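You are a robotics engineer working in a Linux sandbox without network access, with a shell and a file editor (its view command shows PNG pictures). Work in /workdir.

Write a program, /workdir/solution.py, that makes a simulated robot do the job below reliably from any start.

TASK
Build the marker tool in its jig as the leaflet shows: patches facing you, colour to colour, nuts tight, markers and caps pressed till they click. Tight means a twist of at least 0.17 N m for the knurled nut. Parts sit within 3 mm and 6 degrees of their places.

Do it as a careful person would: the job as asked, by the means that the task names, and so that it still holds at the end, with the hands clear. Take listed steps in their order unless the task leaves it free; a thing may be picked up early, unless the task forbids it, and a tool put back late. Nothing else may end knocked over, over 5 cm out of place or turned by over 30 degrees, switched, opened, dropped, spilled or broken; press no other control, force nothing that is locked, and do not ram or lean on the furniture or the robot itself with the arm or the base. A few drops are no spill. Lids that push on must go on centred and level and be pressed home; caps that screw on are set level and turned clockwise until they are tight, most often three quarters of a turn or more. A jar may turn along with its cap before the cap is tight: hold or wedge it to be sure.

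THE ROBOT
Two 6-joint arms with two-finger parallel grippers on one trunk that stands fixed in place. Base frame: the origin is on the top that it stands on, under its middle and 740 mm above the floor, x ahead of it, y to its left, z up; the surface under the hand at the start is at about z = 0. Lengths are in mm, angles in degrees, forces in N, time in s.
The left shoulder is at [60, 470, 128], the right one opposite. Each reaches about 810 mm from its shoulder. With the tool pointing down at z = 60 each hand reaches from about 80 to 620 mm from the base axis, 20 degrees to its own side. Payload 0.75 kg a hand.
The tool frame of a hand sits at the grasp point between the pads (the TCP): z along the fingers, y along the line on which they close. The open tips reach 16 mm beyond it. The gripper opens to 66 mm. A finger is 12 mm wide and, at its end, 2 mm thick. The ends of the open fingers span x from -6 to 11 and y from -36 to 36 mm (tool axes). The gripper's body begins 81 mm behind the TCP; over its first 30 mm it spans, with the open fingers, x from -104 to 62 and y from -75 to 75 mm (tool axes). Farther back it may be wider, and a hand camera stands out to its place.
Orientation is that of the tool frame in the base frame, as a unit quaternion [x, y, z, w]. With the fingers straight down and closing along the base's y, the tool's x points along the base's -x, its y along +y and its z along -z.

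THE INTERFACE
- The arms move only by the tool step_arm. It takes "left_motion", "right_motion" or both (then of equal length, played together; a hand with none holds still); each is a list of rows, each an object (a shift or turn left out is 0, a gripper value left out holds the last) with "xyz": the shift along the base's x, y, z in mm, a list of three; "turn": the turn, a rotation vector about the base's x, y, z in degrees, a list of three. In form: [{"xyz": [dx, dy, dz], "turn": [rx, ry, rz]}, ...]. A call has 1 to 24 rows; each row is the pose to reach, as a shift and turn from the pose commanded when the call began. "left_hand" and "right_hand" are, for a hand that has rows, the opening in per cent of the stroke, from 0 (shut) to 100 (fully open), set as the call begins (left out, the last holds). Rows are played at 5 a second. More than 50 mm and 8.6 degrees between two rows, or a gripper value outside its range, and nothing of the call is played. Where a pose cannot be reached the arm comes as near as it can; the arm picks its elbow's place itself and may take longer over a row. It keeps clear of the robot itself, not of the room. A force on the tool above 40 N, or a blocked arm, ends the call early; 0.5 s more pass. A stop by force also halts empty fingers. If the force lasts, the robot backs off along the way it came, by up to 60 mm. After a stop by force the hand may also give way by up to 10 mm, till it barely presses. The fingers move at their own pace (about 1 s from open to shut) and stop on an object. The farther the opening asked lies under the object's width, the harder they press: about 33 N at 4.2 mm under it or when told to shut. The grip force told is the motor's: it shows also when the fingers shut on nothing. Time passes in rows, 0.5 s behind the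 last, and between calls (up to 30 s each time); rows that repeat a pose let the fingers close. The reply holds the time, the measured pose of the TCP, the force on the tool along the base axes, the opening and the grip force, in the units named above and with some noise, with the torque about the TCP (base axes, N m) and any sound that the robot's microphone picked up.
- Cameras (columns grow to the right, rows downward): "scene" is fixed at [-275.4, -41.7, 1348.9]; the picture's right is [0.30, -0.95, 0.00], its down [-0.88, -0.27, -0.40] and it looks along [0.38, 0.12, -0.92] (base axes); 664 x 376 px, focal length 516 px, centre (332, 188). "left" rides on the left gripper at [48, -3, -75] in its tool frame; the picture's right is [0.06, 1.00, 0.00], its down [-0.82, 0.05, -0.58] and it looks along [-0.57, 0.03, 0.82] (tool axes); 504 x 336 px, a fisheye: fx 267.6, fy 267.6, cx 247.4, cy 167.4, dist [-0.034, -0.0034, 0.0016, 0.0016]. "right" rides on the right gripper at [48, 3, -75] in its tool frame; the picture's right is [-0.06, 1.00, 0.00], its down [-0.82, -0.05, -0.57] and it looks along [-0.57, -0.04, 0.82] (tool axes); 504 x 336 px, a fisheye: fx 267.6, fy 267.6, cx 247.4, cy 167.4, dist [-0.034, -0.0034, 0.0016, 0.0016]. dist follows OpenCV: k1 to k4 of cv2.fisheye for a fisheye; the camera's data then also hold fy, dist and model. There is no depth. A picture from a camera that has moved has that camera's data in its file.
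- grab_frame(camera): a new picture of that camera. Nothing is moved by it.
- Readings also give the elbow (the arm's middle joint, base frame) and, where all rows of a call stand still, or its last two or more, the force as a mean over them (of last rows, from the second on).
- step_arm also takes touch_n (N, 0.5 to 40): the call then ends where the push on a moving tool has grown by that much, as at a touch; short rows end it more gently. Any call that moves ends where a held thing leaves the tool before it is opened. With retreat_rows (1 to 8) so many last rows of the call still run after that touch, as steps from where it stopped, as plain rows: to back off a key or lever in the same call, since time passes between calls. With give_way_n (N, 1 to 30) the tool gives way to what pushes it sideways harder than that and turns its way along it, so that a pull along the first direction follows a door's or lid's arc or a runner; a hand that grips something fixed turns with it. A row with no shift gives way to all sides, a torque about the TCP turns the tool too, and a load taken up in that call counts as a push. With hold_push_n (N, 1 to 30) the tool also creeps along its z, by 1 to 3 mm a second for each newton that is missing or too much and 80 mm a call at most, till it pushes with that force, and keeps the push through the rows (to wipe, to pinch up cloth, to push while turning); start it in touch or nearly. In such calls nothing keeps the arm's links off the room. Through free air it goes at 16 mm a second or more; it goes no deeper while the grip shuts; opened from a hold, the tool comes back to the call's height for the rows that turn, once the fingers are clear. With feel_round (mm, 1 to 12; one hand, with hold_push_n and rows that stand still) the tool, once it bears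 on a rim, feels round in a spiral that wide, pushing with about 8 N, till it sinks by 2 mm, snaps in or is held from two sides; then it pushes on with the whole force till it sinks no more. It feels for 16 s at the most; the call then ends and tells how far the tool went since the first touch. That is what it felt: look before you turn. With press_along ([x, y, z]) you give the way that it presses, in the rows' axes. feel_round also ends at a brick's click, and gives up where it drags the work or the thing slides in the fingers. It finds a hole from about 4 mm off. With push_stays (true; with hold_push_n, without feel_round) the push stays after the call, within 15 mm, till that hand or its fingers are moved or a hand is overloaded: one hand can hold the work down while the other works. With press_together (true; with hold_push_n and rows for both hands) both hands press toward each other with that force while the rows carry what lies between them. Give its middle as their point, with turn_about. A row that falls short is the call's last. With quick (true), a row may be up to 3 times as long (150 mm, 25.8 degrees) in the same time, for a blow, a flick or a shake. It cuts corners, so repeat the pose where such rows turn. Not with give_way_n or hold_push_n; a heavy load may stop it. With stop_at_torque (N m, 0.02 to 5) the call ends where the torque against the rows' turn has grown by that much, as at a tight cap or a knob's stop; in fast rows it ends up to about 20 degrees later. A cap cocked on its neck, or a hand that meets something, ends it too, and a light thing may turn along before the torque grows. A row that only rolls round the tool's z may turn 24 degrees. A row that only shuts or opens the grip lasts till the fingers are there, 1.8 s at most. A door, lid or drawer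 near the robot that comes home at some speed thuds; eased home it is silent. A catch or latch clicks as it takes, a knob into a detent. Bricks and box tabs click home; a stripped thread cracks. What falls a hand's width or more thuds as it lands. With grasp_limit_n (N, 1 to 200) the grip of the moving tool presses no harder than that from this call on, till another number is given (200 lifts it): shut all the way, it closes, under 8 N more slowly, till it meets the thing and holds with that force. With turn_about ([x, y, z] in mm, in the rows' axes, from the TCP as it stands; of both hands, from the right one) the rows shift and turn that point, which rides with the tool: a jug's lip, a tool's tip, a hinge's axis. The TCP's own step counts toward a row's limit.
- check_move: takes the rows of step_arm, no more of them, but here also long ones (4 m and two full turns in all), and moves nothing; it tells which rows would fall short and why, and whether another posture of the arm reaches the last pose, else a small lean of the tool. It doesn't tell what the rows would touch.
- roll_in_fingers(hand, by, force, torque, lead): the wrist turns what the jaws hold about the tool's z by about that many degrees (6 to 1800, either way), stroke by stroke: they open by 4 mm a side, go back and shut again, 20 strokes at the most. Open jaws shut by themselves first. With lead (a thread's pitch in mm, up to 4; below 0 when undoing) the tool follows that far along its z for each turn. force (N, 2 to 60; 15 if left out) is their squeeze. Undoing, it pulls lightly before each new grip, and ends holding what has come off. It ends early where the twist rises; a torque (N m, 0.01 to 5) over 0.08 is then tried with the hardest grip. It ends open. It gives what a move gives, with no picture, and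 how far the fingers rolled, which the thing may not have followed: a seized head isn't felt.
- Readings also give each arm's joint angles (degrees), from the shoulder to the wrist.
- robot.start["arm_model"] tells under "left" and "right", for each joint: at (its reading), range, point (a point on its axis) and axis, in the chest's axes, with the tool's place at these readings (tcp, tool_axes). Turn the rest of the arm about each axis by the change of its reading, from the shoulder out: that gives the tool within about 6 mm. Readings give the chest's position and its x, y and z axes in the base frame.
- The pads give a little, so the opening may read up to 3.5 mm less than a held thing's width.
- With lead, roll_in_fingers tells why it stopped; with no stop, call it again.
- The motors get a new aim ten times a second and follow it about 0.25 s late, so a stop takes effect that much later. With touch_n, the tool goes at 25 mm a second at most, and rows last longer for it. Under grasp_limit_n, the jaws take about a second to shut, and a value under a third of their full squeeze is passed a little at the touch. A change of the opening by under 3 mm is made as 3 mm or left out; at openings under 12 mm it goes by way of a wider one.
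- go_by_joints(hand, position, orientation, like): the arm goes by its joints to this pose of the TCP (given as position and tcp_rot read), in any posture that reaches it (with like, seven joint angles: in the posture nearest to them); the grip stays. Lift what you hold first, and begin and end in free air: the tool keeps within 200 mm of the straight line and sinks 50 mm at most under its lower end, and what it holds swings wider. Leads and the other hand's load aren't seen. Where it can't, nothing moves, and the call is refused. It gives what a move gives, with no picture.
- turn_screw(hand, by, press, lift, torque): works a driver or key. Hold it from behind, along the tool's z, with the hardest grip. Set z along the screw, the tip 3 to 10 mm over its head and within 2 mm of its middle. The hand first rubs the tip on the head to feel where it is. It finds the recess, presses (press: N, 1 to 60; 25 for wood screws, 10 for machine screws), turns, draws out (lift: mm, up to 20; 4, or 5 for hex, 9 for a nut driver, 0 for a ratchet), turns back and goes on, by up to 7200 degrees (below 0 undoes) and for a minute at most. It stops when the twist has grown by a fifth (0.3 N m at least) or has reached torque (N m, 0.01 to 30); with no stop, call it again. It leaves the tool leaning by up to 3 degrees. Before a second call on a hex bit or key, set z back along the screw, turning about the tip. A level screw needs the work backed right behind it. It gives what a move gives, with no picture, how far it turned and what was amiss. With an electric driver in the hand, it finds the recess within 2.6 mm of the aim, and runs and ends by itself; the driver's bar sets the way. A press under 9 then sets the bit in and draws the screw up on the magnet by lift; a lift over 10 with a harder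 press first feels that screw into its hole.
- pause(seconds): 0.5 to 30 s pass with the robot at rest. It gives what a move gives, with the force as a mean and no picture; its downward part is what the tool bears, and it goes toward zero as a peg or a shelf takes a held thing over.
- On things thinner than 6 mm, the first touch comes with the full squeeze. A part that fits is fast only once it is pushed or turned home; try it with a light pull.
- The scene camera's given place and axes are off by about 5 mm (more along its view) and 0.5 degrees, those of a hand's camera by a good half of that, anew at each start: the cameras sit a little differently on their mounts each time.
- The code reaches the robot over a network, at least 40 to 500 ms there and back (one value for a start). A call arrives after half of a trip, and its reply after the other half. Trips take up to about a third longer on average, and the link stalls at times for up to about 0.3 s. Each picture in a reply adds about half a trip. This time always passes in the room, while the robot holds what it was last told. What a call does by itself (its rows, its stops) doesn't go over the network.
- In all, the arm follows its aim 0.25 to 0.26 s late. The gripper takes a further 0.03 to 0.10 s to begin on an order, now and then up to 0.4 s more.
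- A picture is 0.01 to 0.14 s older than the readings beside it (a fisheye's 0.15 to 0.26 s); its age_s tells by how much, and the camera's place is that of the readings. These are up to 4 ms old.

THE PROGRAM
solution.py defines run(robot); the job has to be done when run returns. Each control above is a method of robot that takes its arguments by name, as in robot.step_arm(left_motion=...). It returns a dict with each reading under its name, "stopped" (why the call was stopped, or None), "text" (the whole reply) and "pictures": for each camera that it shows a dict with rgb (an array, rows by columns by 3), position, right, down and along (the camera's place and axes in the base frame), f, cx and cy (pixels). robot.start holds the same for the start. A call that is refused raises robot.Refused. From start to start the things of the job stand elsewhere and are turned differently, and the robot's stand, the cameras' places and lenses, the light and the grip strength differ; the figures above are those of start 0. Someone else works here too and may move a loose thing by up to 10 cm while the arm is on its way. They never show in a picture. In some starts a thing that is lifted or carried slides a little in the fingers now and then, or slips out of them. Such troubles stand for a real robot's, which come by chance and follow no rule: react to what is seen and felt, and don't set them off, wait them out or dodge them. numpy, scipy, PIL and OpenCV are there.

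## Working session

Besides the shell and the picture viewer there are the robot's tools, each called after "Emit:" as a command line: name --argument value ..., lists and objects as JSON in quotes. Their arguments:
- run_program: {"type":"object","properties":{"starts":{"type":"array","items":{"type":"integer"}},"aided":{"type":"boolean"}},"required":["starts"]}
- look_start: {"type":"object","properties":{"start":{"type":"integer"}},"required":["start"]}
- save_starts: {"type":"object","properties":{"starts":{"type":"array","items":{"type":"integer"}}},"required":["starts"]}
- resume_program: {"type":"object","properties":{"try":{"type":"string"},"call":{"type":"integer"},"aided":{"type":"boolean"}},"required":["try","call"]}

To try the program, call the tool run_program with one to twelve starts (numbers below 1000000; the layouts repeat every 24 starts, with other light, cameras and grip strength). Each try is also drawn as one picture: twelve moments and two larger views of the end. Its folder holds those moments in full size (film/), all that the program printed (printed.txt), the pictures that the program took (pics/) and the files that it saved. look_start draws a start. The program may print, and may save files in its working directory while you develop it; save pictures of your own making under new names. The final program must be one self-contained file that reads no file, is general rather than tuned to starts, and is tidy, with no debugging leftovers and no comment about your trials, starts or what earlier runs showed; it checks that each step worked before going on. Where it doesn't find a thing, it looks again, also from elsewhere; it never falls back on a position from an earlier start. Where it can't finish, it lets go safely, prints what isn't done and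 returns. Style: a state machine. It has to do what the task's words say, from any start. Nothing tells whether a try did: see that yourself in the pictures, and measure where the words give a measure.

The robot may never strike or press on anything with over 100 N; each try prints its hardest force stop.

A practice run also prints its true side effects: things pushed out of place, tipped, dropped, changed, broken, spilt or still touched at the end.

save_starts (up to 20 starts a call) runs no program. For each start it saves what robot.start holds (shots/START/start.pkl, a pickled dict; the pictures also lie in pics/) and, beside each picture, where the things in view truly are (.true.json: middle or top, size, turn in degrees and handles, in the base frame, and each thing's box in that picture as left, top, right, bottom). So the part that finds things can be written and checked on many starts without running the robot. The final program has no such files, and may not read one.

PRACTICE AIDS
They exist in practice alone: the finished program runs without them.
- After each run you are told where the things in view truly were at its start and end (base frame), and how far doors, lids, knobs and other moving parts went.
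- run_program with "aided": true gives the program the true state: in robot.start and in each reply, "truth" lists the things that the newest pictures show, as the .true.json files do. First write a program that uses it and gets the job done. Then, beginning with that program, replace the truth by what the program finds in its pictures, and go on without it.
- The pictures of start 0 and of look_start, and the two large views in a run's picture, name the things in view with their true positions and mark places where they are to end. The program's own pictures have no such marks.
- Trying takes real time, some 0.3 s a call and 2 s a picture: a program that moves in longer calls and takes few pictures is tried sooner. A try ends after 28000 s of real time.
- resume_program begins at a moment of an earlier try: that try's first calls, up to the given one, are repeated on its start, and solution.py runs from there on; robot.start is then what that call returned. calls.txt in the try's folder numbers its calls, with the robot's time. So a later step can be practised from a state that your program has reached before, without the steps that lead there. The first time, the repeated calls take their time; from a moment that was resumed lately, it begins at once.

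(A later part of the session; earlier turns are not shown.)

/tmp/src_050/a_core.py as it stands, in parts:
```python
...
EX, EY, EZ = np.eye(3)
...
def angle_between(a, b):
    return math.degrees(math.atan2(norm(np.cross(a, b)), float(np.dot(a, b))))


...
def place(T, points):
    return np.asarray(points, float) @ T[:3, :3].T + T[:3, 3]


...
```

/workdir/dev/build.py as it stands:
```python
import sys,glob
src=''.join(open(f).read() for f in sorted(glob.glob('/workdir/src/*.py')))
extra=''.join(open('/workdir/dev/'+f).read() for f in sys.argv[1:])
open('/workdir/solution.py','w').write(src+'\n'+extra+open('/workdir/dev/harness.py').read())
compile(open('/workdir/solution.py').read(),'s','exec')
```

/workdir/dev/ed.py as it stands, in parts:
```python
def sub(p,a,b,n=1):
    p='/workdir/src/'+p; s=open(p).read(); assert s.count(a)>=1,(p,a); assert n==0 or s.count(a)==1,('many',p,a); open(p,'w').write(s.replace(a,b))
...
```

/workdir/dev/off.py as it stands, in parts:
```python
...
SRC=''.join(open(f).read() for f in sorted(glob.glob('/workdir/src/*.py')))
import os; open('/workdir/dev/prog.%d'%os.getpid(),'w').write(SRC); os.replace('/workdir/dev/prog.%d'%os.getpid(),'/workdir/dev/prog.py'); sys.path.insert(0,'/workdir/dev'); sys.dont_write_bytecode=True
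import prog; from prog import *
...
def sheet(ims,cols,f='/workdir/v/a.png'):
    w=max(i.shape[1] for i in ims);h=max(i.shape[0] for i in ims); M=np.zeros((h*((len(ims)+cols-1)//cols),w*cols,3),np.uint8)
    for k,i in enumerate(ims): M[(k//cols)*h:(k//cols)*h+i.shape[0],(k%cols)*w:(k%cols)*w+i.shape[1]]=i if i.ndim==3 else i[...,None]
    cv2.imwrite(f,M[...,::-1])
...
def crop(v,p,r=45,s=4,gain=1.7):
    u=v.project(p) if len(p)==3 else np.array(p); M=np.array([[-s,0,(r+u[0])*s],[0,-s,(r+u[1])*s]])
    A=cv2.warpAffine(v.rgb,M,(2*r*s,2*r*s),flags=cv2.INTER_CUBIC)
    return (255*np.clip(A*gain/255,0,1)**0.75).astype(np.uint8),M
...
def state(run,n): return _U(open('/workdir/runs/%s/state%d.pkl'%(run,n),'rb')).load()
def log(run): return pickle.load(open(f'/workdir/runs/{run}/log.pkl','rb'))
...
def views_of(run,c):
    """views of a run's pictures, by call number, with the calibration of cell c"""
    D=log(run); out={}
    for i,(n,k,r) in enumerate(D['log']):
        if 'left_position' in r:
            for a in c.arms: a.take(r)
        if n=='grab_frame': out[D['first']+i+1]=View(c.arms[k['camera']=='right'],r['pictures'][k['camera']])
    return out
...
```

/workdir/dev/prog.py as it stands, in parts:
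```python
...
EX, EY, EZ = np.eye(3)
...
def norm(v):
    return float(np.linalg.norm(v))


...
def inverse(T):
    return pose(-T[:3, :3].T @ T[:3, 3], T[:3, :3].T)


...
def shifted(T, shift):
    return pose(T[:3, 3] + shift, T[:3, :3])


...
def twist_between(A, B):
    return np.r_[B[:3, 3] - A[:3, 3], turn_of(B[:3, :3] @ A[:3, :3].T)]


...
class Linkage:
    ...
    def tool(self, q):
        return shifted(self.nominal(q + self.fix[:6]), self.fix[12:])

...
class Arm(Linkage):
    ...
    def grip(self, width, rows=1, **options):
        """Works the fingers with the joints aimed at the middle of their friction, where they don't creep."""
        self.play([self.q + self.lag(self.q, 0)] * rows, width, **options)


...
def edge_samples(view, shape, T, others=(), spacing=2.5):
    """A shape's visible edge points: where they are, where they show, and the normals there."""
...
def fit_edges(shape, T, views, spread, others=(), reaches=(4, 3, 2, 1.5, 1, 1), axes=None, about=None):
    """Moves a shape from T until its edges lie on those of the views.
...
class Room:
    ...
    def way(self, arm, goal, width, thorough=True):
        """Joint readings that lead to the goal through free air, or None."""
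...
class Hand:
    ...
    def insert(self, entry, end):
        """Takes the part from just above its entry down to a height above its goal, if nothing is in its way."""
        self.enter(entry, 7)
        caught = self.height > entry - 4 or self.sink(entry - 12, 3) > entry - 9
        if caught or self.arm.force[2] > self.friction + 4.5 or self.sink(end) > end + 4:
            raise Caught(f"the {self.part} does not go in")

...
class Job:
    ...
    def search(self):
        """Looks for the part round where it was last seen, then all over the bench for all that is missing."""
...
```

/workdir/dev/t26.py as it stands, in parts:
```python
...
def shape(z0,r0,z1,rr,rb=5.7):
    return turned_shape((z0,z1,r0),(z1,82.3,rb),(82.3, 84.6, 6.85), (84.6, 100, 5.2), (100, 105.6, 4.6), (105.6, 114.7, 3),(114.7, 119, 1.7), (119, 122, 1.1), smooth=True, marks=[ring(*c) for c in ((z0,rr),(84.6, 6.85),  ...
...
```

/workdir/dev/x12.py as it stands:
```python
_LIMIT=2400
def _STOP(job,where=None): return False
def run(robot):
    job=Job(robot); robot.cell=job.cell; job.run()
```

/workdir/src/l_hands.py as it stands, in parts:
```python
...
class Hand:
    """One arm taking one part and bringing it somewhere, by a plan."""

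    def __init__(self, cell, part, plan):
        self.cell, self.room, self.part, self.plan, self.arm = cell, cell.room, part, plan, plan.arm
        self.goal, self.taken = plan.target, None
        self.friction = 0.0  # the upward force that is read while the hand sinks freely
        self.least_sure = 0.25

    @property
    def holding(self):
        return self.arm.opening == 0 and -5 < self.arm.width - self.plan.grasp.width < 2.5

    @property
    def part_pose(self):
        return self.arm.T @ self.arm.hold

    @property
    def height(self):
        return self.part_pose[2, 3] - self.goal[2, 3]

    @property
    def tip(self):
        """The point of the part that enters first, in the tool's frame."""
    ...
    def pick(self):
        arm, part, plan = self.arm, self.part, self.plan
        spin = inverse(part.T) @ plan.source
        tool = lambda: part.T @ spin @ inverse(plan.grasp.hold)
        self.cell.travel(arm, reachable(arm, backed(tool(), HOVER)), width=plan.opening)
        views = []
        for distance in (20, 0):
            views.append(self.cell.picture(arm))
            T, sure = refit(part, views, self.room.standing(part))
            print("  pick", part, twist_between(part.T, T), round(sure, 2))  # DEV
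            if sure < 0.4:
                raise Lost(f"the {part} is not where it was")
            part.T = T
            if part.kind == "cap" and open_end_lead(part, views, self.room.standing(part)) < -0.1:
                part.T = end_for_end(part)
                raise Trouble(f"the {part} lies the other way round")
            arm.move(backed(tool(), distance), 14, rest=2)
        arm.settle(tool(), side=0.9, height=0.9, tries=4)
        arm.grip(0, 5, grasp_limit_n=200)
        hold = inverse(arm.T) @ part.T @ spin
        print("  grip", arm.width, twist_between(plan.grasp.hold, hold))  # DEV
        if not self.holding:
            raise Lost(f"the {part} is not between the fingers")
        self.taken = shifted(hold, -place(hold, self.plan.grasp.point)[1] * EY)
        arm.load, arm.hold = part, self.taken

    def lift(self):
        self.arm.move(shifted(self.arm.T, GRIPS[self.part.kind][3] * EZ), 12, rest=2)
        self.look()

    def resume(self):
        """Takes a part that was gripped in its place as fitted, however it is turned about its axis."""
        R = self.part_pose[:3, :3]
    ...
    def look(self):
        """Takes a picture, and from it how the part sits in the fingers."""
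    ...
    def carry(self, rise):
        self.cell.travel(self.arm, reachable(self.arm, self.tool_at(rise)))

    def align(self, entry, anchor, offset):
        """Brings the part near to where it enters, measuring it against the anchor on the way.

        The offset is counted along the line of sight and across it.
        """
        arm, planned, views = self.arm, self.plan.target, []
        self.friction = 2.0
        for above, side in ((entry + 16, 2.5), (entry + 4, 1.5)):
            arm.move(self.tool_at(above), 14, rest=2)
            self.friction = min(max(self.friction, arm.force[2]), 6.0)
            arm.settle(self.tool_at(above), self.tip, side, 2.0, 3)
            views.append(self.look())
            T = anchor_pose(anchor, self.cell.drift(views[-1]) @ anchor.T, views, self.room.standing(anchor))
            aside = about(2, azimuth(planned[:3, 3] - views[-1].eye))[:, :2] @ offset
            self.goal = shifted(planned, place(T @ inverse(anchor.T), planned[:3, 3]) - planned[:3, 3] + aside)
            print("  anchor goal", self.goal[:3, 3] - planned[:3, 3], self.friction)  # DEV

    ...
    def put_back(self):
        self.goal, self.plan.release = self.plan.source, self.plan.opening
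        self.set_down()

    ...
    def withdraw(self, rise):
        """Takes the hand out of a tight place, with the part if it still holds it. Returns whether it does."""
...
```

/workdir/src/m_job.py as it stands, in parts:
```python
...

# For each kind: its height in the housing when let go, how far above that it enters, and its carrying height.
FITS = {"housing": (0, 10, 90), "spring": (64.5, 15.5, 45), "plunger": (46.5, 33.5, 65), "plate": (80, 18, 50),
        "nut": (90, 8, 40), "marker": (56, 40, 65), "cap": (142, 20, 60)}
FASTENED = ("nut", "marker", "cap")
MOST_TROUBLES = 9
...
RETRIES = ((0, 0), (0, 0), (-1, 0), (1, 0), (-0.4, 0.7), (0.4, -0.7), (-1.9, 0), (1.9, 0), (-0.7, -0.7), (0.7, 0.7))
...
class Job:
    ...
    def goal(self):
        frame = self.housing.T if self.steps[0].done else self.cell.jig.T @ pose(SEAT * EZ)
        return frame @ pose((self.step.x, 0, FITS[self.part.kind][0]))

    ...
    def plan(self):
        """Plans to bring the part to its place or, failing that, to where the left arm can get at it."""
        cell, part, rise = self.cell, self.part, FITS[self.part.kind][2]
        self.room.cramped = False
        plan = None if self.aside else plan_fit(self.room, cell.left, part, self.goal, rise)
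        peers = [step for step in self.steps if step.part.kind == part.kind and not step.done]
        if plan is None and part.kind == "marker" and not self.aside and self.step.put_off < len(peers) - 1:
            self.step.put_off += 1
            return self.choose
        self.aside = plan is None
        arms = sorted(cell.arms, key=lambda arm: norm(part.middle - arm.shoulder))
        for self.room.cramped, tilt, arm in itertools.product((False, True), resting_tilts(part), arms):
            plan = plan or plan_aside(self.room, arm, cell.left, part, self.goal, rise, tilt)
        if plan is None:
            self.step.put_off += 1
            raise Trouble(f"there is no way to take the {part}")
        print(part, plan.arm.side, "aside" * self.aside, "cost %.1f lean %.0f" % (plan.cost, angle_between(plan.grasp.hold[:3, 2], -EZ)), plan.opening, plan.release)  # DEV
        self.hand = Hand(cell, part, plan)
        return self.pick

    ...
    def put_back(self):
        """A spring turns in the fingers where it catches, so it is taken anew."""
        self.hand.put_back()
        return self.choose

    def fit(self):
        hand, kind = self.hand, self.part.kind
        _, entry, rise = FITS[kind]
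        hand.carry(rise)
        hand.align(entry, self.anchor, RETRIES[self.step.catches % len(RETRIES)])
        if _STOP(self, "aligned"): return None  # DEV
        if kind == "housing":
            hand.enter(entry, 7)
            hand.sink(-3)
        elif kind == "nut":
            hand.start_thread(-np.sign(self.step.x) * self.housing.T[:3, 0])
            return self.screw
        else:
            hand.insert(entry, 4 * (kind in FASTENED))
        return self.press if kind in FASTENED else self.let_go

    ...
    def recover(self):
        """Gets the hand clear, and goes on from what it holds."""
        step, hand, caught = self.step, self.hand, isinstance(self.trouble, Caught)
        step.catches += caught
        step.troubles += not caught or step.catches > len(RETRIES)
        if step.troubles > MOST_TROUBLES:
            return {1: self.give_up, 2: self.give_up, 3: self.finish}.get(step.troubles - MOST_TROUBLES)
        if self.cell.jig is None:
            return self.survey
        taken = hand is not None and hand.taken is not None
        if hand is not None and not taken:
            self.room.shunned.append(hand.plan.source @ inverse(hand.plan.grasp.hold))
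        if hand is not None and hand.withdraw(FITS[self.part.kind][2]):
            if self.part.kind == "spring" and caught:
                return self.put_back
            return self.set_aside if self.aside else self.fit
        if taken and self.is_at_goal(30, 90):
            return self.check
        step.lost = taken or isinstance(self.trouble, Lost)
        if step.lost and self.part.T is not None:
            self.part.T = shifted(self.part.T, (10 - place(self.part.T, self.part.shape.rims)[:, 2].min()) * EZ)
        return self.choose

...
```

```bash
cd /workdir; cat > /tmp/b.py <<'E'
import glob,re,numpy as np
for f in sorted(glob.glob('runs/0[3456]*/printed.txt')):
    part=None;n=0;out=[];carries=0;troubled=False
    for l in open(f):
        if 'cost' in l and not l.startswith(' '): part=l.split(' cost')[0].strip(); n=0; troubled=False
        if l.startswith('  grip'): carries+=1
        if l.startswith('trouble'): troubled=True
        if l.startswith('  hold') and not troubled:
            n+=1
            try: v=np.array(re.search(r'\[(.*?)\]',l).group(1).split(),float)
            except: continue
            if len(v)==6 and (np.linalg.norm(v[:3])>2.8 or np.linalg.norm(v[3:])>3): out.append(f'{part}#{n} {v.round(1)} {l.split("]")[1].split()[0]}')
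    if carries: print(f.split('/')[1],carries,'carries',*out,sep='\n     ' if out else ' ')
E
python3 /tmp/b.py
```

```text
030_start26
     1
     carries
     nut left#2 [ 3.  -0.2 -2.8  0.3  5.1 -0. ] [0.58
     nut left#4 [ 0.6 -0.2 -1.4  0.4  3.  -0. ] [0.7
031_start26 1 carries
032_start26 2 carries
033_start26
     1
     carries
     teal marker left#1 [ 3.  -0.2 -0.4  0.8  2.7 -0.2] [0.38
035_start26 1 carries
036_start26 1 carries
037_start26 2 carries
038_start26 2 carries
039_start26 1 carries
042_start54 11 carries
043_start54 3 carries
044_start54 5 carries
045_start84 7 carries
046_start84
     10
     carries
     nut left#1 [-3.1  0.2  3.8  0.3 -0.3  0. ] 0.67
     nut left#2 [-2.   0.1  3.6  0.3  2.3 -0. ] 0.63
     nut left#3 [-1.8  0.1  3.2  0.2  2.1 -0. ] 0.63
047_start84 4 carries
048_start108
     14
     carries
     nut left#1 [-2.5 -0.4  1.2  0.  -0.2  0. ] 0.64
     nut left#4 [-0.9 -0.4 -0.   0.   4.6 -0. ] 0.64
049_start132
     26
     carries
     purple cap left#1 [-2.1 -0.1  1.7  0.3 -7.2 -0.4] 0.72
     purple cap left#2 [-1.7 -0.1  3.5  0.2 -1.  -0.2] 0.7
     purple cap left#3 [-1.6 -0.2  3.3  0.3 -1.3 -0.4] 0.69
050_start113
     12
     carries
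     spring left#1 [-1.6  0.1  2.3  0.   0.  -0. ] 1.28
     spring left#2 [-1.8  0.   2.6  0.   0.  -0. ] 0.94
     nut left#3 [ 1.1  0.1 -3.2 -0.2  0.4  0. ] 0.74
052_start102 3 carries
053_start105 22 carries
054_start125
     21
     carries
     nut left#2 [ 1.8  0.7 -0.6  0.4  3.6 -0. ] 0.65
     orange cap right aside#1 [ 0.2  0.6 -3.8 -0.   6.9 -0.1] 0.62
054_start137 19 carries
055_start116
     17
     carries
     teal cap left#18 [ 0.1  0.5 -3.6 -0.  -4.7 -0.1] 0.83
058_start140 14 carries
058_start143 10 carries
059_start164
     12
     carries
     nut right aside#2 [-3.1  0.6 -0.5  0.2 -7.3  0.1] 0.55
059_start167
     11
     carries
     housing left#2 [ 0.5 -0.   7.   0.6 -0.1 -0.3] 0.77
060_start148
     25
     carries
     housing left#2 [ 0.9  0.8  5.2 -0.   0.1  0.2] 0.76
     purple marker left#1 [-4.1  0.1 -3.6  0.5 -0.  -0.5] 0.74
     teal cap left#1 [ 1.6  0.9 -5.4 -0.1  6.2  0.3] 0.8
060_start188 1 carries
```

```bash
cd /workdir; cat > /tmp/a.py <<'E'
import sys; sys.path.insert(0,'/workdir/dev')
from off import *
run='060_start148'
job=state(run,886); c=job.cell
V=views_of(run,c); D=log(run)
hold=lambda n: D['log'][n-1][2]['_arms'][0]['hold']
cap=[s.part for s in job.steps if str(s.part)=='teal cap'][0]
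taken=hold(899); print(taken); print(twist_between(taken,hold(900)))
ims=[]
for n in (899,902):
  v=V[n]; point=31*EZ
  def fit(slid, spread, reaches):
    T = shifted(v.tool @ taken, -slid * EZ)
    return fit_edges(cap.shape, T, [v], spread, (), reaches, v.tool[:3, :3], point)
  fits = [(v.tool@taken,0),fit(0, (0.4, 0.4, 0.5, 1, 0.6, 1), (4, 3, 2, 1.5, 1, 1))]
  fits += [fit(slid, (1.5, 0.4, 1.5, 1, 4, 1), (8, 5, 3, 2, 1.5, 1, 1)) for slid in (0, 4, 9)]
  for T,s in fits:
    print(n,twist_between(taken,inverse(v.tool)@T),round(s,2))
    A,M=crop(v,(250.,125.),80,3,2.2); A=A[:,120:360].copy()
    for u in edge_samples(v,cap.shape,T,spacing=2.5)[1]: cv2.circle(A,tuple(int(x) for x in M@np.r_[u,1]-(120,0)),1,(255,0,0),-1)
    ims.append(A)
sheet(ims,5)
E
python3 /tmp/a.py | cut -c1-200
```

```text
[[-0.42  0.   -0.91 29.26]
 [-0.    1.    0.   -0.09]
 [ 0.91  0.   -0.42 26.46]
 [ 0.    0.    0.    1.  ]]
[ 1.65  0.88 -5.35 -0.12  6.19  0.34]
899 [ 0. -0.  0. -0.  0.  0.] 0
899 [ 0.23  0.88 -1.92 -0.2   0.52  0.43] 0.69
899 [ 1.65  0.88 -5.35 -0.12  6.19  0.34] 0.8
899 [ 1.52  0.89 -5.05 -0.13  5.87  0.37] 0.79
899 [ 1.38  0.9  -4.71 -0.14  5.53  0.39] 0.78
902 [-0. -0.  0.  0.  0. -0.] 0
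902 [ 0.24  0.98 -1.54 -0.45  0.57  0.92] 0.53
902 [ 1.77  0.95 -5.96 -0.31  6.01  0.87] 0.69
902 [ 7.27  0.96 -3.87 -0.22  5.49  0.61] 0.52
902 [ 7.36  0.92 -2.85 -0.16  2.82  0.41] 0.49
```

View /workdir/v/a.png

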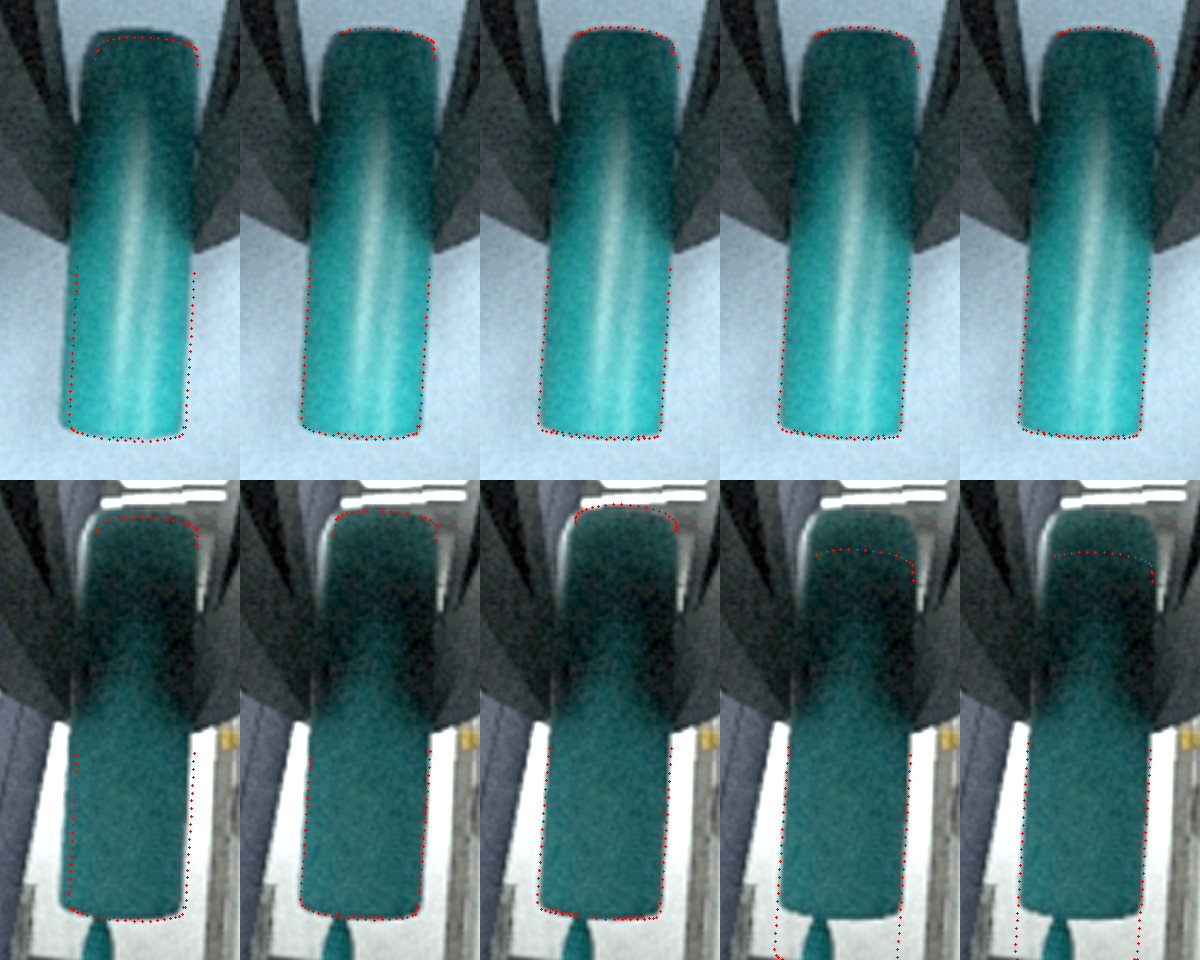

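```bash
cd /workdir; cat > /tmp/a.py <<'E'
import sys; sys.path.insert(0,'/workdir/dev')
from off import *
run='049_start132'
D=log(run)
for i,(n,k,r) in enumerate(D['log']):
    if n=='grab_frame' and '_arms' in r and 'cap' in r['_arms'][0]['load']:
        name=r['_arms'][0]['load']
        t=[t for t in r.get('truth',[]) if name in t['name']]
        print(i+1,name,t)
E
python3 /tmp/a.py | cut -c1-420; grep -n -A14 "^purple cap left  cost" runs/049_start132/printed.txt | cut -c1-130
```

```text
991 teal cap []
995 teal cap []
1000 teal cap []
1029 purple cap []
1032 purple cap []
1051 purple cap []
1054 purple cap []
1056 purple cap []
1107 orange cap []
1110 orange cap []
1112 orange cap []
505:purple cap left  cost 13.1 lean 55 35.2 27.2
506-  pick purple cap [ 0.    0.59  3.76  7.14 -0.11  0.56] 1.03
507-  pick purple cap [-0.08 -0.2  -0.02 -0.28 -0.02  0.1 ] 0.97
508-  grip 14.3 [ 0.75  0.26  0.34 -0.12 -0.03 -0.03]
509-  hold [-2.13 -0.12  1.74  0.34 -7.23 -0.38] 0.72 14.3
510-  hold [-1.73 -0.07  3.51  0.15 -0.95 -0.2 ] 0.7 14.3
511-  anchor [0. 0. 0.] [ 1.09 -1.77 -0.25] 0.4 4.4
512-  hold [-1.61 -0.15  3.26  0.28 -1.32 -0.38] 0.69 14.3
513-  anchor [0. 0. 0.] [ 0.77 -1.76 -0.44] 0.37 4.4
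514-  aligned [-0.29 -0.26 38.58] [-0.04 -0.01  0.12]
515-  sink 17.0 [-0.33  0.06 16.14  0.29 -0.13  0.14] [ 1.6 -0.7  3.9] None
516-  sink 4 [ 0.22  0.09  3.75  0.16 -0.04  0.03] [ 1.4 -1.9  5. ] None
517-  sink -1 [ 0.18 -0.84  1.56 -0.15  0.28  0.29] [ 3.1 -1.4 12.1] None
518-  press 10 [ 0.15 -0.63 -1.19 -0.19  0.54  0.31] [ 1.5   0.35 15.27] None
519-  HEARD snap
```

```bash
cd /workdir; cat > /tmp/b.py <<'E'
import glob,re,numpy as np
np.set_printoptions(suppress=True,precision=2,linewidth=170)
vec=lambda l:np.array(re.search(r'\[(.*?)\]',l).group(1).split(),float)
for f in sorted(glob.glob('runs/05[3-9]*/printed.txt')+glob.glob('runs/06*/printed.txt')):
    L=open(f).read().split('\n'); print(f.split('/')[1])
    for i,l in enumerate(L):
        if l.startswith('spring left  cost'):
            B=[]
            for m in L[i+1:]:
                if m.startswith('[') or m.startswith('trouble'): B.append(m); break
                B.append(m)
            H=[(vec(m),float(m.split(']')[1].split()[0])) for m in B if m.startswith('  hold')]
            A=[vec(m) for m in B if m.startswith('  anchor [')]
            E=[vec(m) for m in B if m.startswith('  enter')]
            if len(H)>=3 and E: print('  lean',l.split('lean')[1].split()[0].rjust(2),'OK ' if B[-1].startswith('[') else 'no ','hx',' '.join('%5.2f'%h[0][0] for h in H[:3]),'hy',' '.join('%5.2f'%h[0][1] for h in H[:3]),'s',' '.join('%4.2f'%h[1] for h in H[:3]),'anchor',A[-1],'h %.1f'%E[0][2])
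E
python3 /tmp/b.py
```

```text
053_start105
  lean  0 OK  hx  0.72  0.49  0.60 hy  0.13  0.12 -0.00 s 0.65 0.68 0.71 anchor [ 0.15 -0.06  0.04] h 8.3
  lean  0 no  hx -0.11  0.83  0.98 hy  0.14  0.12  0.40 s 0.68 0.65 0.57 anchor [-0.1   0.27  0.02] h 15.9
  lean  0 OK  hx  0.47  0.75  0.74 hy  0.07  0.26  0.30 s 0.70 0.64 0.65 anchor [-0.21  0.5   0.17] h 8.2
  lean 55 no  hx -0.19 -0.01 -0.01 hy  0.23  0.00  0.06 s 0.50 0.70 0.67 anchor [-0.16 -0.76 -0.27] h 14.5
  lean 55 OK  hx  0.01  0.28  0.33 hy  0.40  0.02 -0.07 s 0.40 0.66 0.66 anchor [-0.21 -0.57 -0.48] h 7.0
054_start125
  lean  0 OK  hx -0.58 -0.57 -0.56 hy  0.66  0.59  0.39 s 0.56 0.35 0.26 anchor [ 0.2  -0.12 -0.37] h 7.9
  lean  0 OK  hx -0.01 -0.18  0.10 hy  0.71  1.07  1.04 s 0.63 0.43 0.42 anchor [ 0.44  0.11 -0.03] h 9.8
  lean 12 OK  hx  0.78  0.95  0.56 hy  1.35  0.63  0.71 s 0.20 0.68 0.68 anchor [ 0.29  0.18 -0.08] h 7.7
054_start137
  lean  0 OK  hx  1.90  2.25  1.27 hy  0.65  0.54 -0.33 s 0.59 0.33 0.21 anchor [-0.29 -0.2  -0.13] h 9.1
  lean 55 OK  hx -0.05  0.26  0.24 hy -0.59  0.45  0.60 s 0.17 0.65 0.70 anchor [-0.24  0.25 -0.  ] h 9.1
  lean  0 no  hx -0.09  0.43  0.46 hy  0.59  0.65  0.54 s 0.93 0.61 0.57 anchor [-0.64  0.97  0.11] h 16.1
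  lean  0 OK  hx  0.14  0.68  0.60 hy  0.51  0.43  0.39 s 0.93 0.57 0.58 anchor [-0.64  0.93  0.03] h 9.3
055_start116
  lean  0 OK  hx -0.20 -0.10 -0.11 hy  0.25  0.38  0.13 s 0.80 0.45 0.45 anchor [ 0.2   0.03 -0.72] h 7.2
  lean 12 OK  hx -0.73 -1.23 -1.22 hy  0.61  0.78  0.67 s 0.66 0.46 0.35 anchor [-0.59  0.75 -0.02] h 7.7
  lean  0 OK  hx -0.63 -0.44  0.17 hy  0.31  0.49  0.30 s 0.78 0.58 0.55 anchor [-0.68  0.83 -0.2 ] h 8.0
056_start116
057_start116
058_start140
  lean  0 OK  hx  1.01  0.89  0.54 hy  0.28  1.31  1.15 s 0.73 0.51 0.54 anchor [ 0.    0.36 -0.01] h 9.1
  lean 12 OK  hx  0.32  0.23  0.17 hy  0.33 -0.33 -0.38 s 0.59 0.38 0.38 anchor [-0.41  0.49  0.28] h 9.1
  lean  0 no  hx  0.51 -0.05 -0.00 hy  0.53  0.46  0.40 s 0.75 0.58 0.71 anchor [-1.14  0.41  0.15] h 15.3
  lean  0 no  hx -0.48  0.09  0.09 hy  0.39  0.58  0.48 s 0.66 0.55 0.55 anchor [-1.3   0.48  0.16] h 15.7
  lean  0 OK  hx  0.20  0.41  0.53 hy  0.33  0.44  0.50 s 0.68 0.57 0.63 anchor [-1.17  0.57  0.1 ] h 8.1
058_start143
  lean 12 OK  hx -0.66 -0.62 -0.45 hy  0.64  0.13 -0.30 s 0.53 0.38 0.35 anchor [-0.16  0.44  0.26] h 8.1
  lean  0 OK  hx  1.47 -0.58  1.62 hy  1.10 -0.18  0.25 s 0.74 0.19 0.08 anchor [-0.41 -0.11  0.57] h 8.7
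  lean  0 OK  hx  1.49 -0.68 -0.95 hy  0.44  1.23  1.37 s 0.17 0.47 0.44 anchor [-0.94  0.12  0.47] h 8.6
059_start164
  lean  0 OK  hx -0.18 -0.25 -0.49 hy  0.07  0.14  0.41 s 0.66 0.50 0.46 anchor [ 0.34 -0.02 -0.77] h 8.0
  lean 12 OK  hx  0.21 -0.41  0.34 hy  0.04  0.29 -0.17 s 0.82 0.44 0.47 anchor [-0.22  0.22 -0.43] h 8.6
  lean  0 OK  hx -0.27  0.03 -0.06 hy  0.13  0.08  0.02 s 0.63 0.52 0.49 anchor [ 0.17  0.24 -0.58] h 10.5
059_start167
  lean 12 OK  hx -0.81 -0.98 -0.57 hy  0.71  0.07  0.05 s 0.67 0.39 0.36 anchor [ 0.54  0.04 -0.22] h 8.6
  lean  0 OK  hx -1.74 -0.91 -0.97 hy  0.78  0.32  0.20 s 0.37 0.59 0.62 anchor [ 1.21 -0.08  0.  ] h 8.9
  lean  0 OK  hx -0.07  0.66  0.60 hy  0.63  0.46  0.36 s 0.88 0.58 0.64 anchor [-0.02 -0.03 -0.28] h 7.2
060_start148
  lean  0 no  hx -0.79 -0.36 -0.03 hy  0.61  0.72  0.58 s 0.96 0.85 0.79 anchor [0.3  0.86 0.01] h 16.4
  lean  0 no  hx -0.05  0.69  0.93 hy  0.51  0.57  0.45 s 0.98 0.88 0.87 anchor [0.35 0.85 0.05] h 18.1
  lean  0 no  hx -0.82 -0.23 -0.19 hy  0.48  0.54  0.60 s 0.94 0.82 0.81 anchor [ 0.54  0.83 -0.01] h 17.3
  lean  0 no  hx -0.42 -0.07  0.11 hy  0.64  0.61  0.69 s 0.97 0.88 0.91 anchor [ 0.93  0.82 -0.1 ] h 16.9
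  lean  0 no  hx -0.84 -0.55 -0.54 hy  0.48  0.61  0.49 s 0.98 0.86 0.95 anchor [0.64 0.76 0.18] h 17.4
  lean  0 no  hx -0.28  0.58  0.18 hy  0.61  0.59  0.61 s 0.96 0.82 0.86 anchor [0.96 1.07 0.09] h 18.1
  lean  0 OK  hx -0.66  1.44  1.01 hy  0.56  0.59  0.66 s 0.91 0.73 0.67 anchor [0.76 0.71 0.11] h 9.2
  lean 12 no  hx -0.01  0.40 -0.47 hy  1.11  1.18 -0.10 s 0.51 0.41 0.31 anchor [0.37 0.91 0.49] h 13.0
  lean 12 OK  hx -0.25 -0.40 -0.57 hy  0.71  1.01  1.05 s 0.48 0.44 0.39 anchor [0.4  0.83 0.35] h 10.1
  lean  0 no  hx  0.22  0.64  0.28 hy  0.64  0.58  0.60 s 0.91 0.79 0.85 anchor [-0.48  0.53  0.48] h 16.6
  lean  0 no  hx  0.08  0.34  0.07 hy  0.70  0.81  0.79 s 0.86 0.80 0.86 anchor [-0.2   0.8   0.25] h 16.5
  lean  0 OK  hx  0.10  0.51  0.31 hy  0.64  0.74  0.61 s 0.80 0.76 0.91 anchor [-0.37  0.89  0.19] h 8.4
060_start188
```

```bash
cd /workdir; cat dev/ed.py; cat > /tmp/e.py <<'E'
import sys; sys.path.insert(0,'/workdir/dev')
from ed import *
sub('src/m_job.py','''# For each kind: its height in the housing when let go, how far above that it enters, and its carrying height.
FITS = {"housing": (0, 10, 90), "spring": (64.5, 15.5, 45), "plunger": (46.5, 33.5, 65), "plate": (80, 18, 50),
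        "nut": (90, 8, 40), "marker": (56, 40, 65), "cap": (142, 20, 60)}
''','''# For each kind: its height in the housing when let go; how far above that it enters, is first looked at and is
# carried; and how often it is tried in one grip.
Fit = collections.namedtuple("Fit", "height entry look rise tries")
FITS = {"housing": Fit(0, 10, 26, 90, 6), "spring": Fit(64.5, 15.5, 31.5, 45, 1), "plunger": Fit(46.5, 33.5, 49.5, 65, 4),
        "plate": Fit(80, 18, 34, 50, 6), "nut": Fit(90, 8, 24, 40, 4), "marker": Fit(56, 40, 56, 65, math.inf),
        "cap": Fit(142, 20, 46, 60, 4)}
''')
sub('src/m_job.py','FITS[self.part.kind][0]','FITS[self.part.kind].height')
s=open('src/m_job.py').read().replace('FITS[self.part.kind][2]','FITS[self.part.kind].rise'); open('src/m_job.py','w').write(s)
sub('src/m_job.py','''        """A spring turns in the fingers where it catches, so it is taken anew."""
''','''        """A part may turn in the fingers where it catches, so in time it is taken anew."""
''')
sub('src/m_job.py','''        _, entry, rise = FITS[kind]
        hand.carry(rise)
        hand.align(entry, self.anchor, RETRIES[self.step.catches % len(RETRIES)])
''','''        _, entry, look, rise, _ = FITS[kind]
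        hand.carry(rise)
        hand.align((look, entry + 4), self.anchor, RETRIES[self.step.catches % len(RETRIES)])
        if hand.setbacks and hand.turned > 5 and kind != "marker":
            hand.withdraw(rise)
            return self.put_back
''')
sub('src/m_job.py','''            if self.part.kind == "spring" and caught:
                return self.put_back
''','''            hand.setbacks += 1 if caught else 2
            if hand.setbacks >= FITS[self.part.kind].tries:
                return self.put_back
''')
sub('src/l_hands.py','''        self.goal, self.taken = plan.target, None
''','''        self.goal, self.taken, self.lifted, self.origin = plan.target, None, None, None
        self.setbacks = 0
''')
sub('src/l_hands.py','''    @property
    def tip(self):''','''    @property
    def turned(self):
        """How far the part has turned in the fingers since it was lifted."""
        return angle_between(self.lifted[:3, 2], self.arm.hold[:3, 2])

    @property
    def tip(self):''')
sub('src/l_hands.py','''        self.taken = shifted(hold, -place(hold, self.plan.grasp.point)[1] * EY)
        arm.load, arm.hold = part, self.taken
''','''        self.taken = self.lifted = shifted(hold, -place(hold, self.plan.grasp.point)[1] * EY)
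        arm.load, arm.hold, self.origin = part, self.taken, arm.T
''')
sub('src/l_hands.py','''12, rest=2)
        self.look()

    def resume''','''12, rest=2)
        self.look()
        self.lifted = self.arm.hold

    def resume''')
sub('src/l_hands.py','def align(self, entry, anchor, offset):','def align(self, heights, anchor, offset):')
sub('src/l_hands.py','''"""Brings the part near to where it enters, measuring it against the anchor on the way.''','''"""Brings the part near to where it enters, measuring it against the anchor at two heights on the way.''')
sub('src/l_hands.py','for above, side in ((entry + 16, 2.5), (entry + 4, 1.5)):','for above, side in zip(heights, (2.5, 1.5)):')
sub('src/l_hands.py','''        self.goal, self.plan.release = self.plan.source, self.plan.opening
''','''        """Sets the part down with the hand turned as it took it, and no lower."""
        T, rims = self.origin @ self.arm.hold, self.part.shape.rims
        sunk = place(self.plan.source, rims)[:, 2].min() - place(T, rims)[:, 2].min()
        self.goal, self.plan.release = shifted(T, max(sunk, 0) * EZ), self.plan.opening
''')
E
python3 /tmp/e.py; head -30 src/a_core.py; grep -n "FITS" src/*.py dev/dry.py
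```

```text
def sub(p,a,b,n=1):
    p='/workdir/src/'+p; s=open(p).read(); assert s.count(a)>=1,(p,a); assert n==0 or s.count(a)==1,('many',p,a); open(p,'w').write(s.replace(a,b))
def between(p,a,b,new):
    p='/workdir/src/'+p; s=open(p).read(); i=s.index(a); j=s.index(b,i+1) if b else len(s); open(p,'w').write(s[:i]+new+s[j:])
import itertools
import math

import cv2
import numpy as np
from scipy.optimize import minimize
from scipy.spatial.transform import Rotation

cv2.setNumThreads(1)

# ------------------------------------------------------------------ geometry
# Lengths are in mm and angles in degrees; a pose is a 4 x 4 matrix.

EX, EY, EZ = np.eye(3)


class Trouble(Exception):
    """A step did not work out and may be tried again."""


def unit(v):
    v = np.asarray(v, float)
    return v / (np.linalg.norm(v, axis=-1, keepdims=True) + 1e-12)


def norm(v):
    return float(np.linalg.norm(v))


def wrap(angle, period=360.0):
src/m_job.py:6:FITS = {"housing": (0, 10, 90), "spring": (64.5, 15.5, 45), "plunger": (46.5, 33.5, 65), "plate": (80, 18, 50),
src/m_job.py:58:        return frame @ pose((self.step.x, 0, FITS[self.part.kind][0]))
src/m_job.py:82:        pending.sort(key=lambda step: (list(FITS).index(step.part.kind), step.put_off))
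src/m_job.py:143:        cell, part, rise = self.cell, self.part, FITS[self.part.kind][2]
src/m_job.py:180:        _, entry, rise = FITS[kind]
src/m_job.py:260:        if hand is not None and hand.withdraw(FITS[self.part.kind][2]):
src/m_job.py:274:        if hand is not None and hand.withdraw(FITS[self.part.kind][2]):
dev/dry.py:40:        q=reachable(arm,shifted(pl.target,(50 if job.aside else FITS[P.kind][2])*EZ)@inverse(H))Traceback (most recent call last):
  File "/tmp/e.py", line 3, in <module>
    sub('src/m_job.py','''# For each kind: its height in the housing when let go, how far above that it enters, and its carrying height.
    ~~~^^^^^^^^^^^^^^^^^^^^^^^^^^^^^^^^^^^^^^^^^^^^^^^^^^^^^^^^^^^^^^^^^^^^^^^^^^^^^^^^^^^^^^^^^^^^^^^^^^^^^^^^^^^^^^^^^^^^^^^^^^^^^^^^^
    FITS = {"housing": (0, 10, 90), "spring": (64.5, 15.5, 45), "plunger": (46.5, 33.5, 65), "plate": (80, 18, 50),
    ^^^^^^^^^^^^^^^^^^^^^^^^^^^^^^^^^^^^^^^^^^^^^^^^^^^^^^^^^^^^^^^^^^^^^^^^^^^^^^^^^^^^^^^^^^^^^^^^^^^^^^^^^^^^^^^
    ...<6 lines>...
            "cap": Fit(142, 20, 46, 60, 4)}
            ^^^^^^^^^^^^^^^^^^^^^^^^^^^^^^^
    ''')
    ^^^^
  File "/workdir/dev/ed.py", line 2, in sub
    p='/workdir/src/'+p; s=open(p).read(); assert s.count(a)>=1,(p,a); assert n==0 or s.count(a)==1,('many',p,a); open(p,'w').write(s.replace(a,b))
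                           ~~~~^^^
FileNotFoundError: [Errno 2] No such file or directory: '/workdir/src/src/m_job.py'
```

```bash
cd /workdir; sed -i "s#sub('src/#sub('#" /tmp/e.py; python3 /tmp/e.py; sed -i 's/^import itertools/import collections\nimport itertools/' src/a_core.py; sed -i 's/FITS\[P.kind\]\[2\]/FITS[P.kind].rise/' dev/dry.py; grep -n "FITS" src/*.py; cat src/c_view.py
```

```text
src/m_job.py:8:FITS = {"housing": Fit(0, 10, 26, 90, 6), "spring": Fit(64.5, 15.5, 31.5, 45, 1), "plunger": Fit(46.5, 33.5, 49.5, 65, 4),
src/m_job.py:61:        return frame @ pose((self.step.x, 0, FITS[self.part.kind].height))
src/m_job.py:85:        pending.sort(key=lambda step: (list(FITS).index(step.part.kind), step.put_off))
src/m_job.py:146:        cell, part, rise = self.cell, self.part, FITS[self.part.kind].rise
src/m_job.py:183:        _, entry, look, rise, _ = FITS[kind]
src/m_job.py:266:        if hand is not None and hand.withdraw(FITS[self.part.kind].rise):
src/m_job.py:268:            if hand.setbacks >= FITS[self.part.kind].tries:
src/m_job.py:281:        if hand is not None and hand.withdraw(FITS[self.part.kind].rise):


# ------------------------------------------------------------------ pictures

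class View:
    """A picture of a hand's fisheye camera, with the camera's true pose."""

    def __init__(self, arm, picture):
        self.arm, self.width, self.rgb = arm, arm.width, picture["rgb"]
        self.f, self.centre = picture["f"], np.array([picture["cx"], picture["cy"]])
        self.dist = np.asarray(picture["dist"], float)
        u, _, vt = np.linalg.svd(np.c_[picture["right"], picture["down"], picture["along"]])
        self.told = pose(picture["position"], u @ vt) @ inverse(arm.mount)
        self.near = arm.q.copy()
        arm.reading_bias.append(place(inverse(arm.read), self.told[:3, 3]))
        self.q = self.T = self.tool = None
        self.cache = {}
        self.locate()

    def locate(self):
        self.q = self.arm.refine(self.near, self.told @ pose(-np.median(self.arm.reading_bias, axis=0)))
        self.set_pose(self.arm.camera(self.q))

    def set_pose(self, T):
        self.T, self.tool = T, T @ inverse(self.arm.true_mount())

    @property
    def eye(self):
        return self.T[:3, 3]

    def stretch(self, theta):
        t2, k = theta * theta, self.dist
        return 1 + t2 * (k[0] + t2 * (k[1] + t2 * (k[2] + t2 * k[3])))

    def pixels(self, local):
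        """Where points given in the camera's axes show."""
        r = np.hypot(local[..., 0], local[..., 1]) + 1e-9
        theta = np.minimum(np.arctan2(r, local[..., 2]), 1.6)
        return self.centre + local[..., :2] * (self.f * theta * self.stretch(theta) / r)[..., None]

    def project(self, points):
        return self.pixels((np.asarray(points, float) - self.eye) @ self.T[:3, :3])

    def local_rays(self, uv):
        xy = (np.asarray(uv, float) - self.centre) / self.f
        r = np.hypot(xy[..., 0], xy[..., 1]) + 1e-12
        theta = r
        for _ in range(5):
            theta = r / self.stretch(theta)
        return np.concatenate([xy * (np.sin(theta) / r)[..., None], np.cos(theta)[..., None]], -1)

    def rays(self, uv):
        return self.local_rays(uv) @ self.T[:3, :3].T

    def on_level(self, uv, z):
        rays = self.rays(uv)
        return self.eye + rays * ((z - self.eye[2]) / np.minimum(rays[..., 2], -1e-3))[..., None]

    def lens_mask(self):
        v, u = np.indices(self.rgb.shape[:2])
        return np.hypot(u - self.centre[0], v - self.centre[1]) < 1.03 * self.f


def sample(image, uv, interpolation=cv2.INTER_LINEAR):
    """An image's values at any array of pixel places; zero outside it."""
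    flat = np.asarray(uv, np.float32).reshape(-1, 2)
    count = len(flat)
    flat = np.concatenate([flat, np.zeros((1024 - count % 1024, 2), np.float32)]).reshape(-1, 1024, 2)
    values = cv2.remap(image, flat, None, interpolation)
    return values.reshape((-1,) + image.shape[2:])[:count].reshape(np.shape(uv)[:-1] + image.shape[2:])


# --------------------------------------------------------------- calibration

FIX_SPREAD = np.array([1.0, 0.6, 0.8, 2, 2, 2.5, 3, 3, 3, 0.3, 0.3, 0.1, 4, 4, 3])
VIEW_SPREAD = np.array([0.35, 0.35, 0.35, 0.08, 0.08, 0.08])


def find_features(views):
    """Each view's SIFT features, leaving out the fingers, which are dark in all views."""
    sift, found = cv2.SIFT_create(nfeatures=1100, contrastThreshold=0.01), []
    for view in views:
        same = np.array([v.rgb.max(2) for v in views if v.arm is view.arm])
        light = np.percentile(same, 80, axis=0)
        mask = cv2.erode((light > 0.5 * np.percentile(light, 80)).astype(np.uint8), np.ones((9, 9)))
        keys, marks = sift.detectAndCompute(cv2.cvtColor(view.rgb, cv2.COLOR_RGB2GRAY), mask)
        found.append((np.array([k.pt for k in keys]) - 0.25, np.sqrt(marks / marks.sum(1, keepdims=True))))
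    return found


def match_pair(a, b, features_a, features_b, slack):
    """Pairs of features that look alike and whose rays meet, within slack radians, over the bench."""
    rays_a, rays_b, base = a.rays(features_a[0]), b.rays(features_b[0]), b.eye - a.eye
    alike = features_a[1] @ features_b[1].T
    if slack < 0.02:
        alike = np.where(np.abs(unit(np.cross(base, rays_a)) @ rays_b.T) < 2 * slack, alike, 0.0)
    i, j = np.arange(len(alike)), alike.argmax(1)
    second, best = np.sqrt(np.maximum(2 - 2 * np.partition(alike, -2, axis=1)[:, -2:], 0)).T
    keep = (best < 0.8 * second) & (best < 0.45) & (alike.argmax(0)[j] == i)
    i, j = i[keep], j[keep]
    normal = np.cross(rays_a[i], rays_b[j])
    sine = np.linalg.norm(normal, axis=1) + 1e-9
    far_a, far_b = ((np.cross(base, r) * normal).sum(1) / sine ** 2 for r in (rays_b[j], rays_a[i]))
    height = a.eye[2] + far_a * rays_a[i, 2]
    keep = ((np.minimum(far_a, far_b) > 100) & (far_a < 900) & (np.abs(height - 120) < 160 + 600 * slack)
            & (np.abs(normal @ base) / sine < slack * np.maximum(far_a, far_b)))
    return i[keep], j[keep]


def link_tracks(views, features, slack):
    """Rows of (view, track, u, v) for the features that several views share."""
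    parent = {}

    def root(key):
        while parent.setdefault(key, key) != key:
            key = parent[key]
        return key

    for m, n in itertools.combinations(range(len(views)), 2):
        for i, j in zip(*match_pair(views[m], views[n], features[m], features[n], slack)):
            parent[root((m, i))] = root((n, j))
    tracks = {}
    for key in list(parent):
        tracks.setdefault(root(key), []).append(key)
    tracks = [t for t in tracks.values() if len(t) > 2 and len({m for m, _ in t}) == len(t)]
    return np.array([(m, k, *features[m][0][i]) for k, t in enumerate(tracks) for m, i in t])


def adjust_bundle(arms, views, seen, scales):
    """Fits the arms' corrections to the tracks. Returns the well seen points."""
    which, track, uv = seen[:, 0].astype(int), seen[:, 1].astype(int), seen[:, 2:]
    count, points_count, lens = len(views), track.max() + 1, views[0]
    size = 15 * len(arms) + 6 * count
    spread = np.r_[np.tile(FIX_SPREAD, len(arms)), np.tile(VIEW_SPREAD, count)]
    own, points = np.zeros((count, 6)), None
    for scale in scales:
        poses = np.array([twisted(v.arm.camera(v.q), t) for v, t in zip(views, own)])
        R, eye = poses[which, :3, :3], poses[which, :3, 3]
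        if points is None:
            rays = np.einsum("nij,nj->ni", R, lens.local_rays(uv))
            across = np.eye(3) - rays[:, :, None] * rays[:, None]
            A, b = np.zeros((points_count, 3, 3)) + 1e-6 * np.eye(3), np.zeros((points_count, 3))
            np.add.at(A, track, across)
            np.add.at(b, track, np.einsum("nij,nj->ni", across, eye))
            points = np.linalg.solve(A, b[..., None])[..., 0]
        reach = points[track] - eye
        local = np.einsum("nji,nj->ni", R, reach)
        error = lens.pixels(local) - uv
        by_point = np.stack([(lens.pixels(local + 1e-3 * R[:, k]) - uv - error) * 1e3 for k in range(3)], -1)
        by_view = np.concatenate([-by_point, np.radians(np.cross(by_point, reach[:, None]))], -1)
        weight = 4 / scale ** 2 / (1 + (error ** 2).sum(1) / scale ** 2) ** 2
        weigh = lambda A, B: weight[:, None, None] * (A.transpose(0, 2, 1) @ B)
        U, V = np.zeros((count, 6, 6)), np.zeros((points_count, 3, 3)) + 1e-5 * np.eye(3)
        W = np.zeros((count, points_count, 6, 3))
        pull_view, pull_point = np.zeros((count, 6, 1)), np.zeros((points_count, 3, 1))
        np.add.at(U, which, weigh(by_view, by_view))
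        np.add.at(V, track, weigh(by_point, by_point))
        np.add.at(pull_view, which, weigh(by_view, error[..., None]))
        np.add.at(pull_point, track, weigh(by_point, error[..., None]))
        W[which, track] = weigh(by_view, by_point)
        V = np.linalg.inv(V)
        Y = (W @ V).transpose(0, 2, 1, 3).reshape(6 * count, -1)
        W = W.transpose(0, 2, 1, 3).reshape(6 * count, -1)
        S, chain = -Y @ W.T, np.c_[np.zeros((6 * count, size - 6 * count)), np.eye(6 * count)]
        for n, view in enumerate(views):
            rows, first = slice(6 * n, 6 * n + 6), 15 * arms.index(view.arm)
            S[rows, rows] += U[n]
            chain[rows, first:first + 15] = view.arm.camera_jacobian(view.q)
        now = np.concatenate([arm.fix for arm in arms] + [own.ravel()])
        step = -np.linalg.solve(chain.T @ S @ chain + np.diag(spread ** -2.0),
                                chain.T @ (pull_view.ravel() - Y @ pull_point.ravel()) + now / spread ** 2)
        points -= (V @ (pull_point + (W.T @ (chain @ step)).reshape(-1, 3, 1)))[..., 0]
        for n, arm in enumerate(arms):
            arm.fix += step[15 * n:15 * n + 15]
        own += step[15 * len(arms):].reshape(-1, 6)
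    for view, twist in zip(views, own):
        view.set_pose(twisted(view.arm.camera(view.q), twist))
    good = np.hypot(*error.T) < 1.2
    print(len(seen), good.sum(), np.bincount(which[good], minlength=count), np.sqrt((own ** 2).mean(0)).round(2))  # DEV
    return points[np.bincount(track[good], minlength=points_count) > 2]


def calibrate(arms, views):
    """Finds both arms' corrections from views of the bench. Returns points of the scene."""
    for view in views:
        view.locate()
    features = find_features(views)
    adjust_bundle(arms, views, link_tracks(views, features, 0.1), [24] * 2 + [12] * 2 + [6] * 3 + [3] * 3 + [1.5] * 3)
    return adjust_bundle(arms, views, link_tracks(views, features, 0.008), [3] * 2 + [1.5] * 3 + [1.0] * 3)
```

```bash
cd /workdir; python3 -m pyflakes --version 2>&1 | head -1; python3 dev/build.py x12.py; python3 -c "
import ast;ast.parse(open('solution.py').read())"; cat dev/brief.sh
```

```text
python3.13: No module named pyflakes
#!/bin/bash
grep -vE "^  (hold|anchor|aligned|roll|nut|tighten|pick|sink|press|HEARD snap|grip)" /workdir/runs/$1*/printed.txt | cut -c1-200
```

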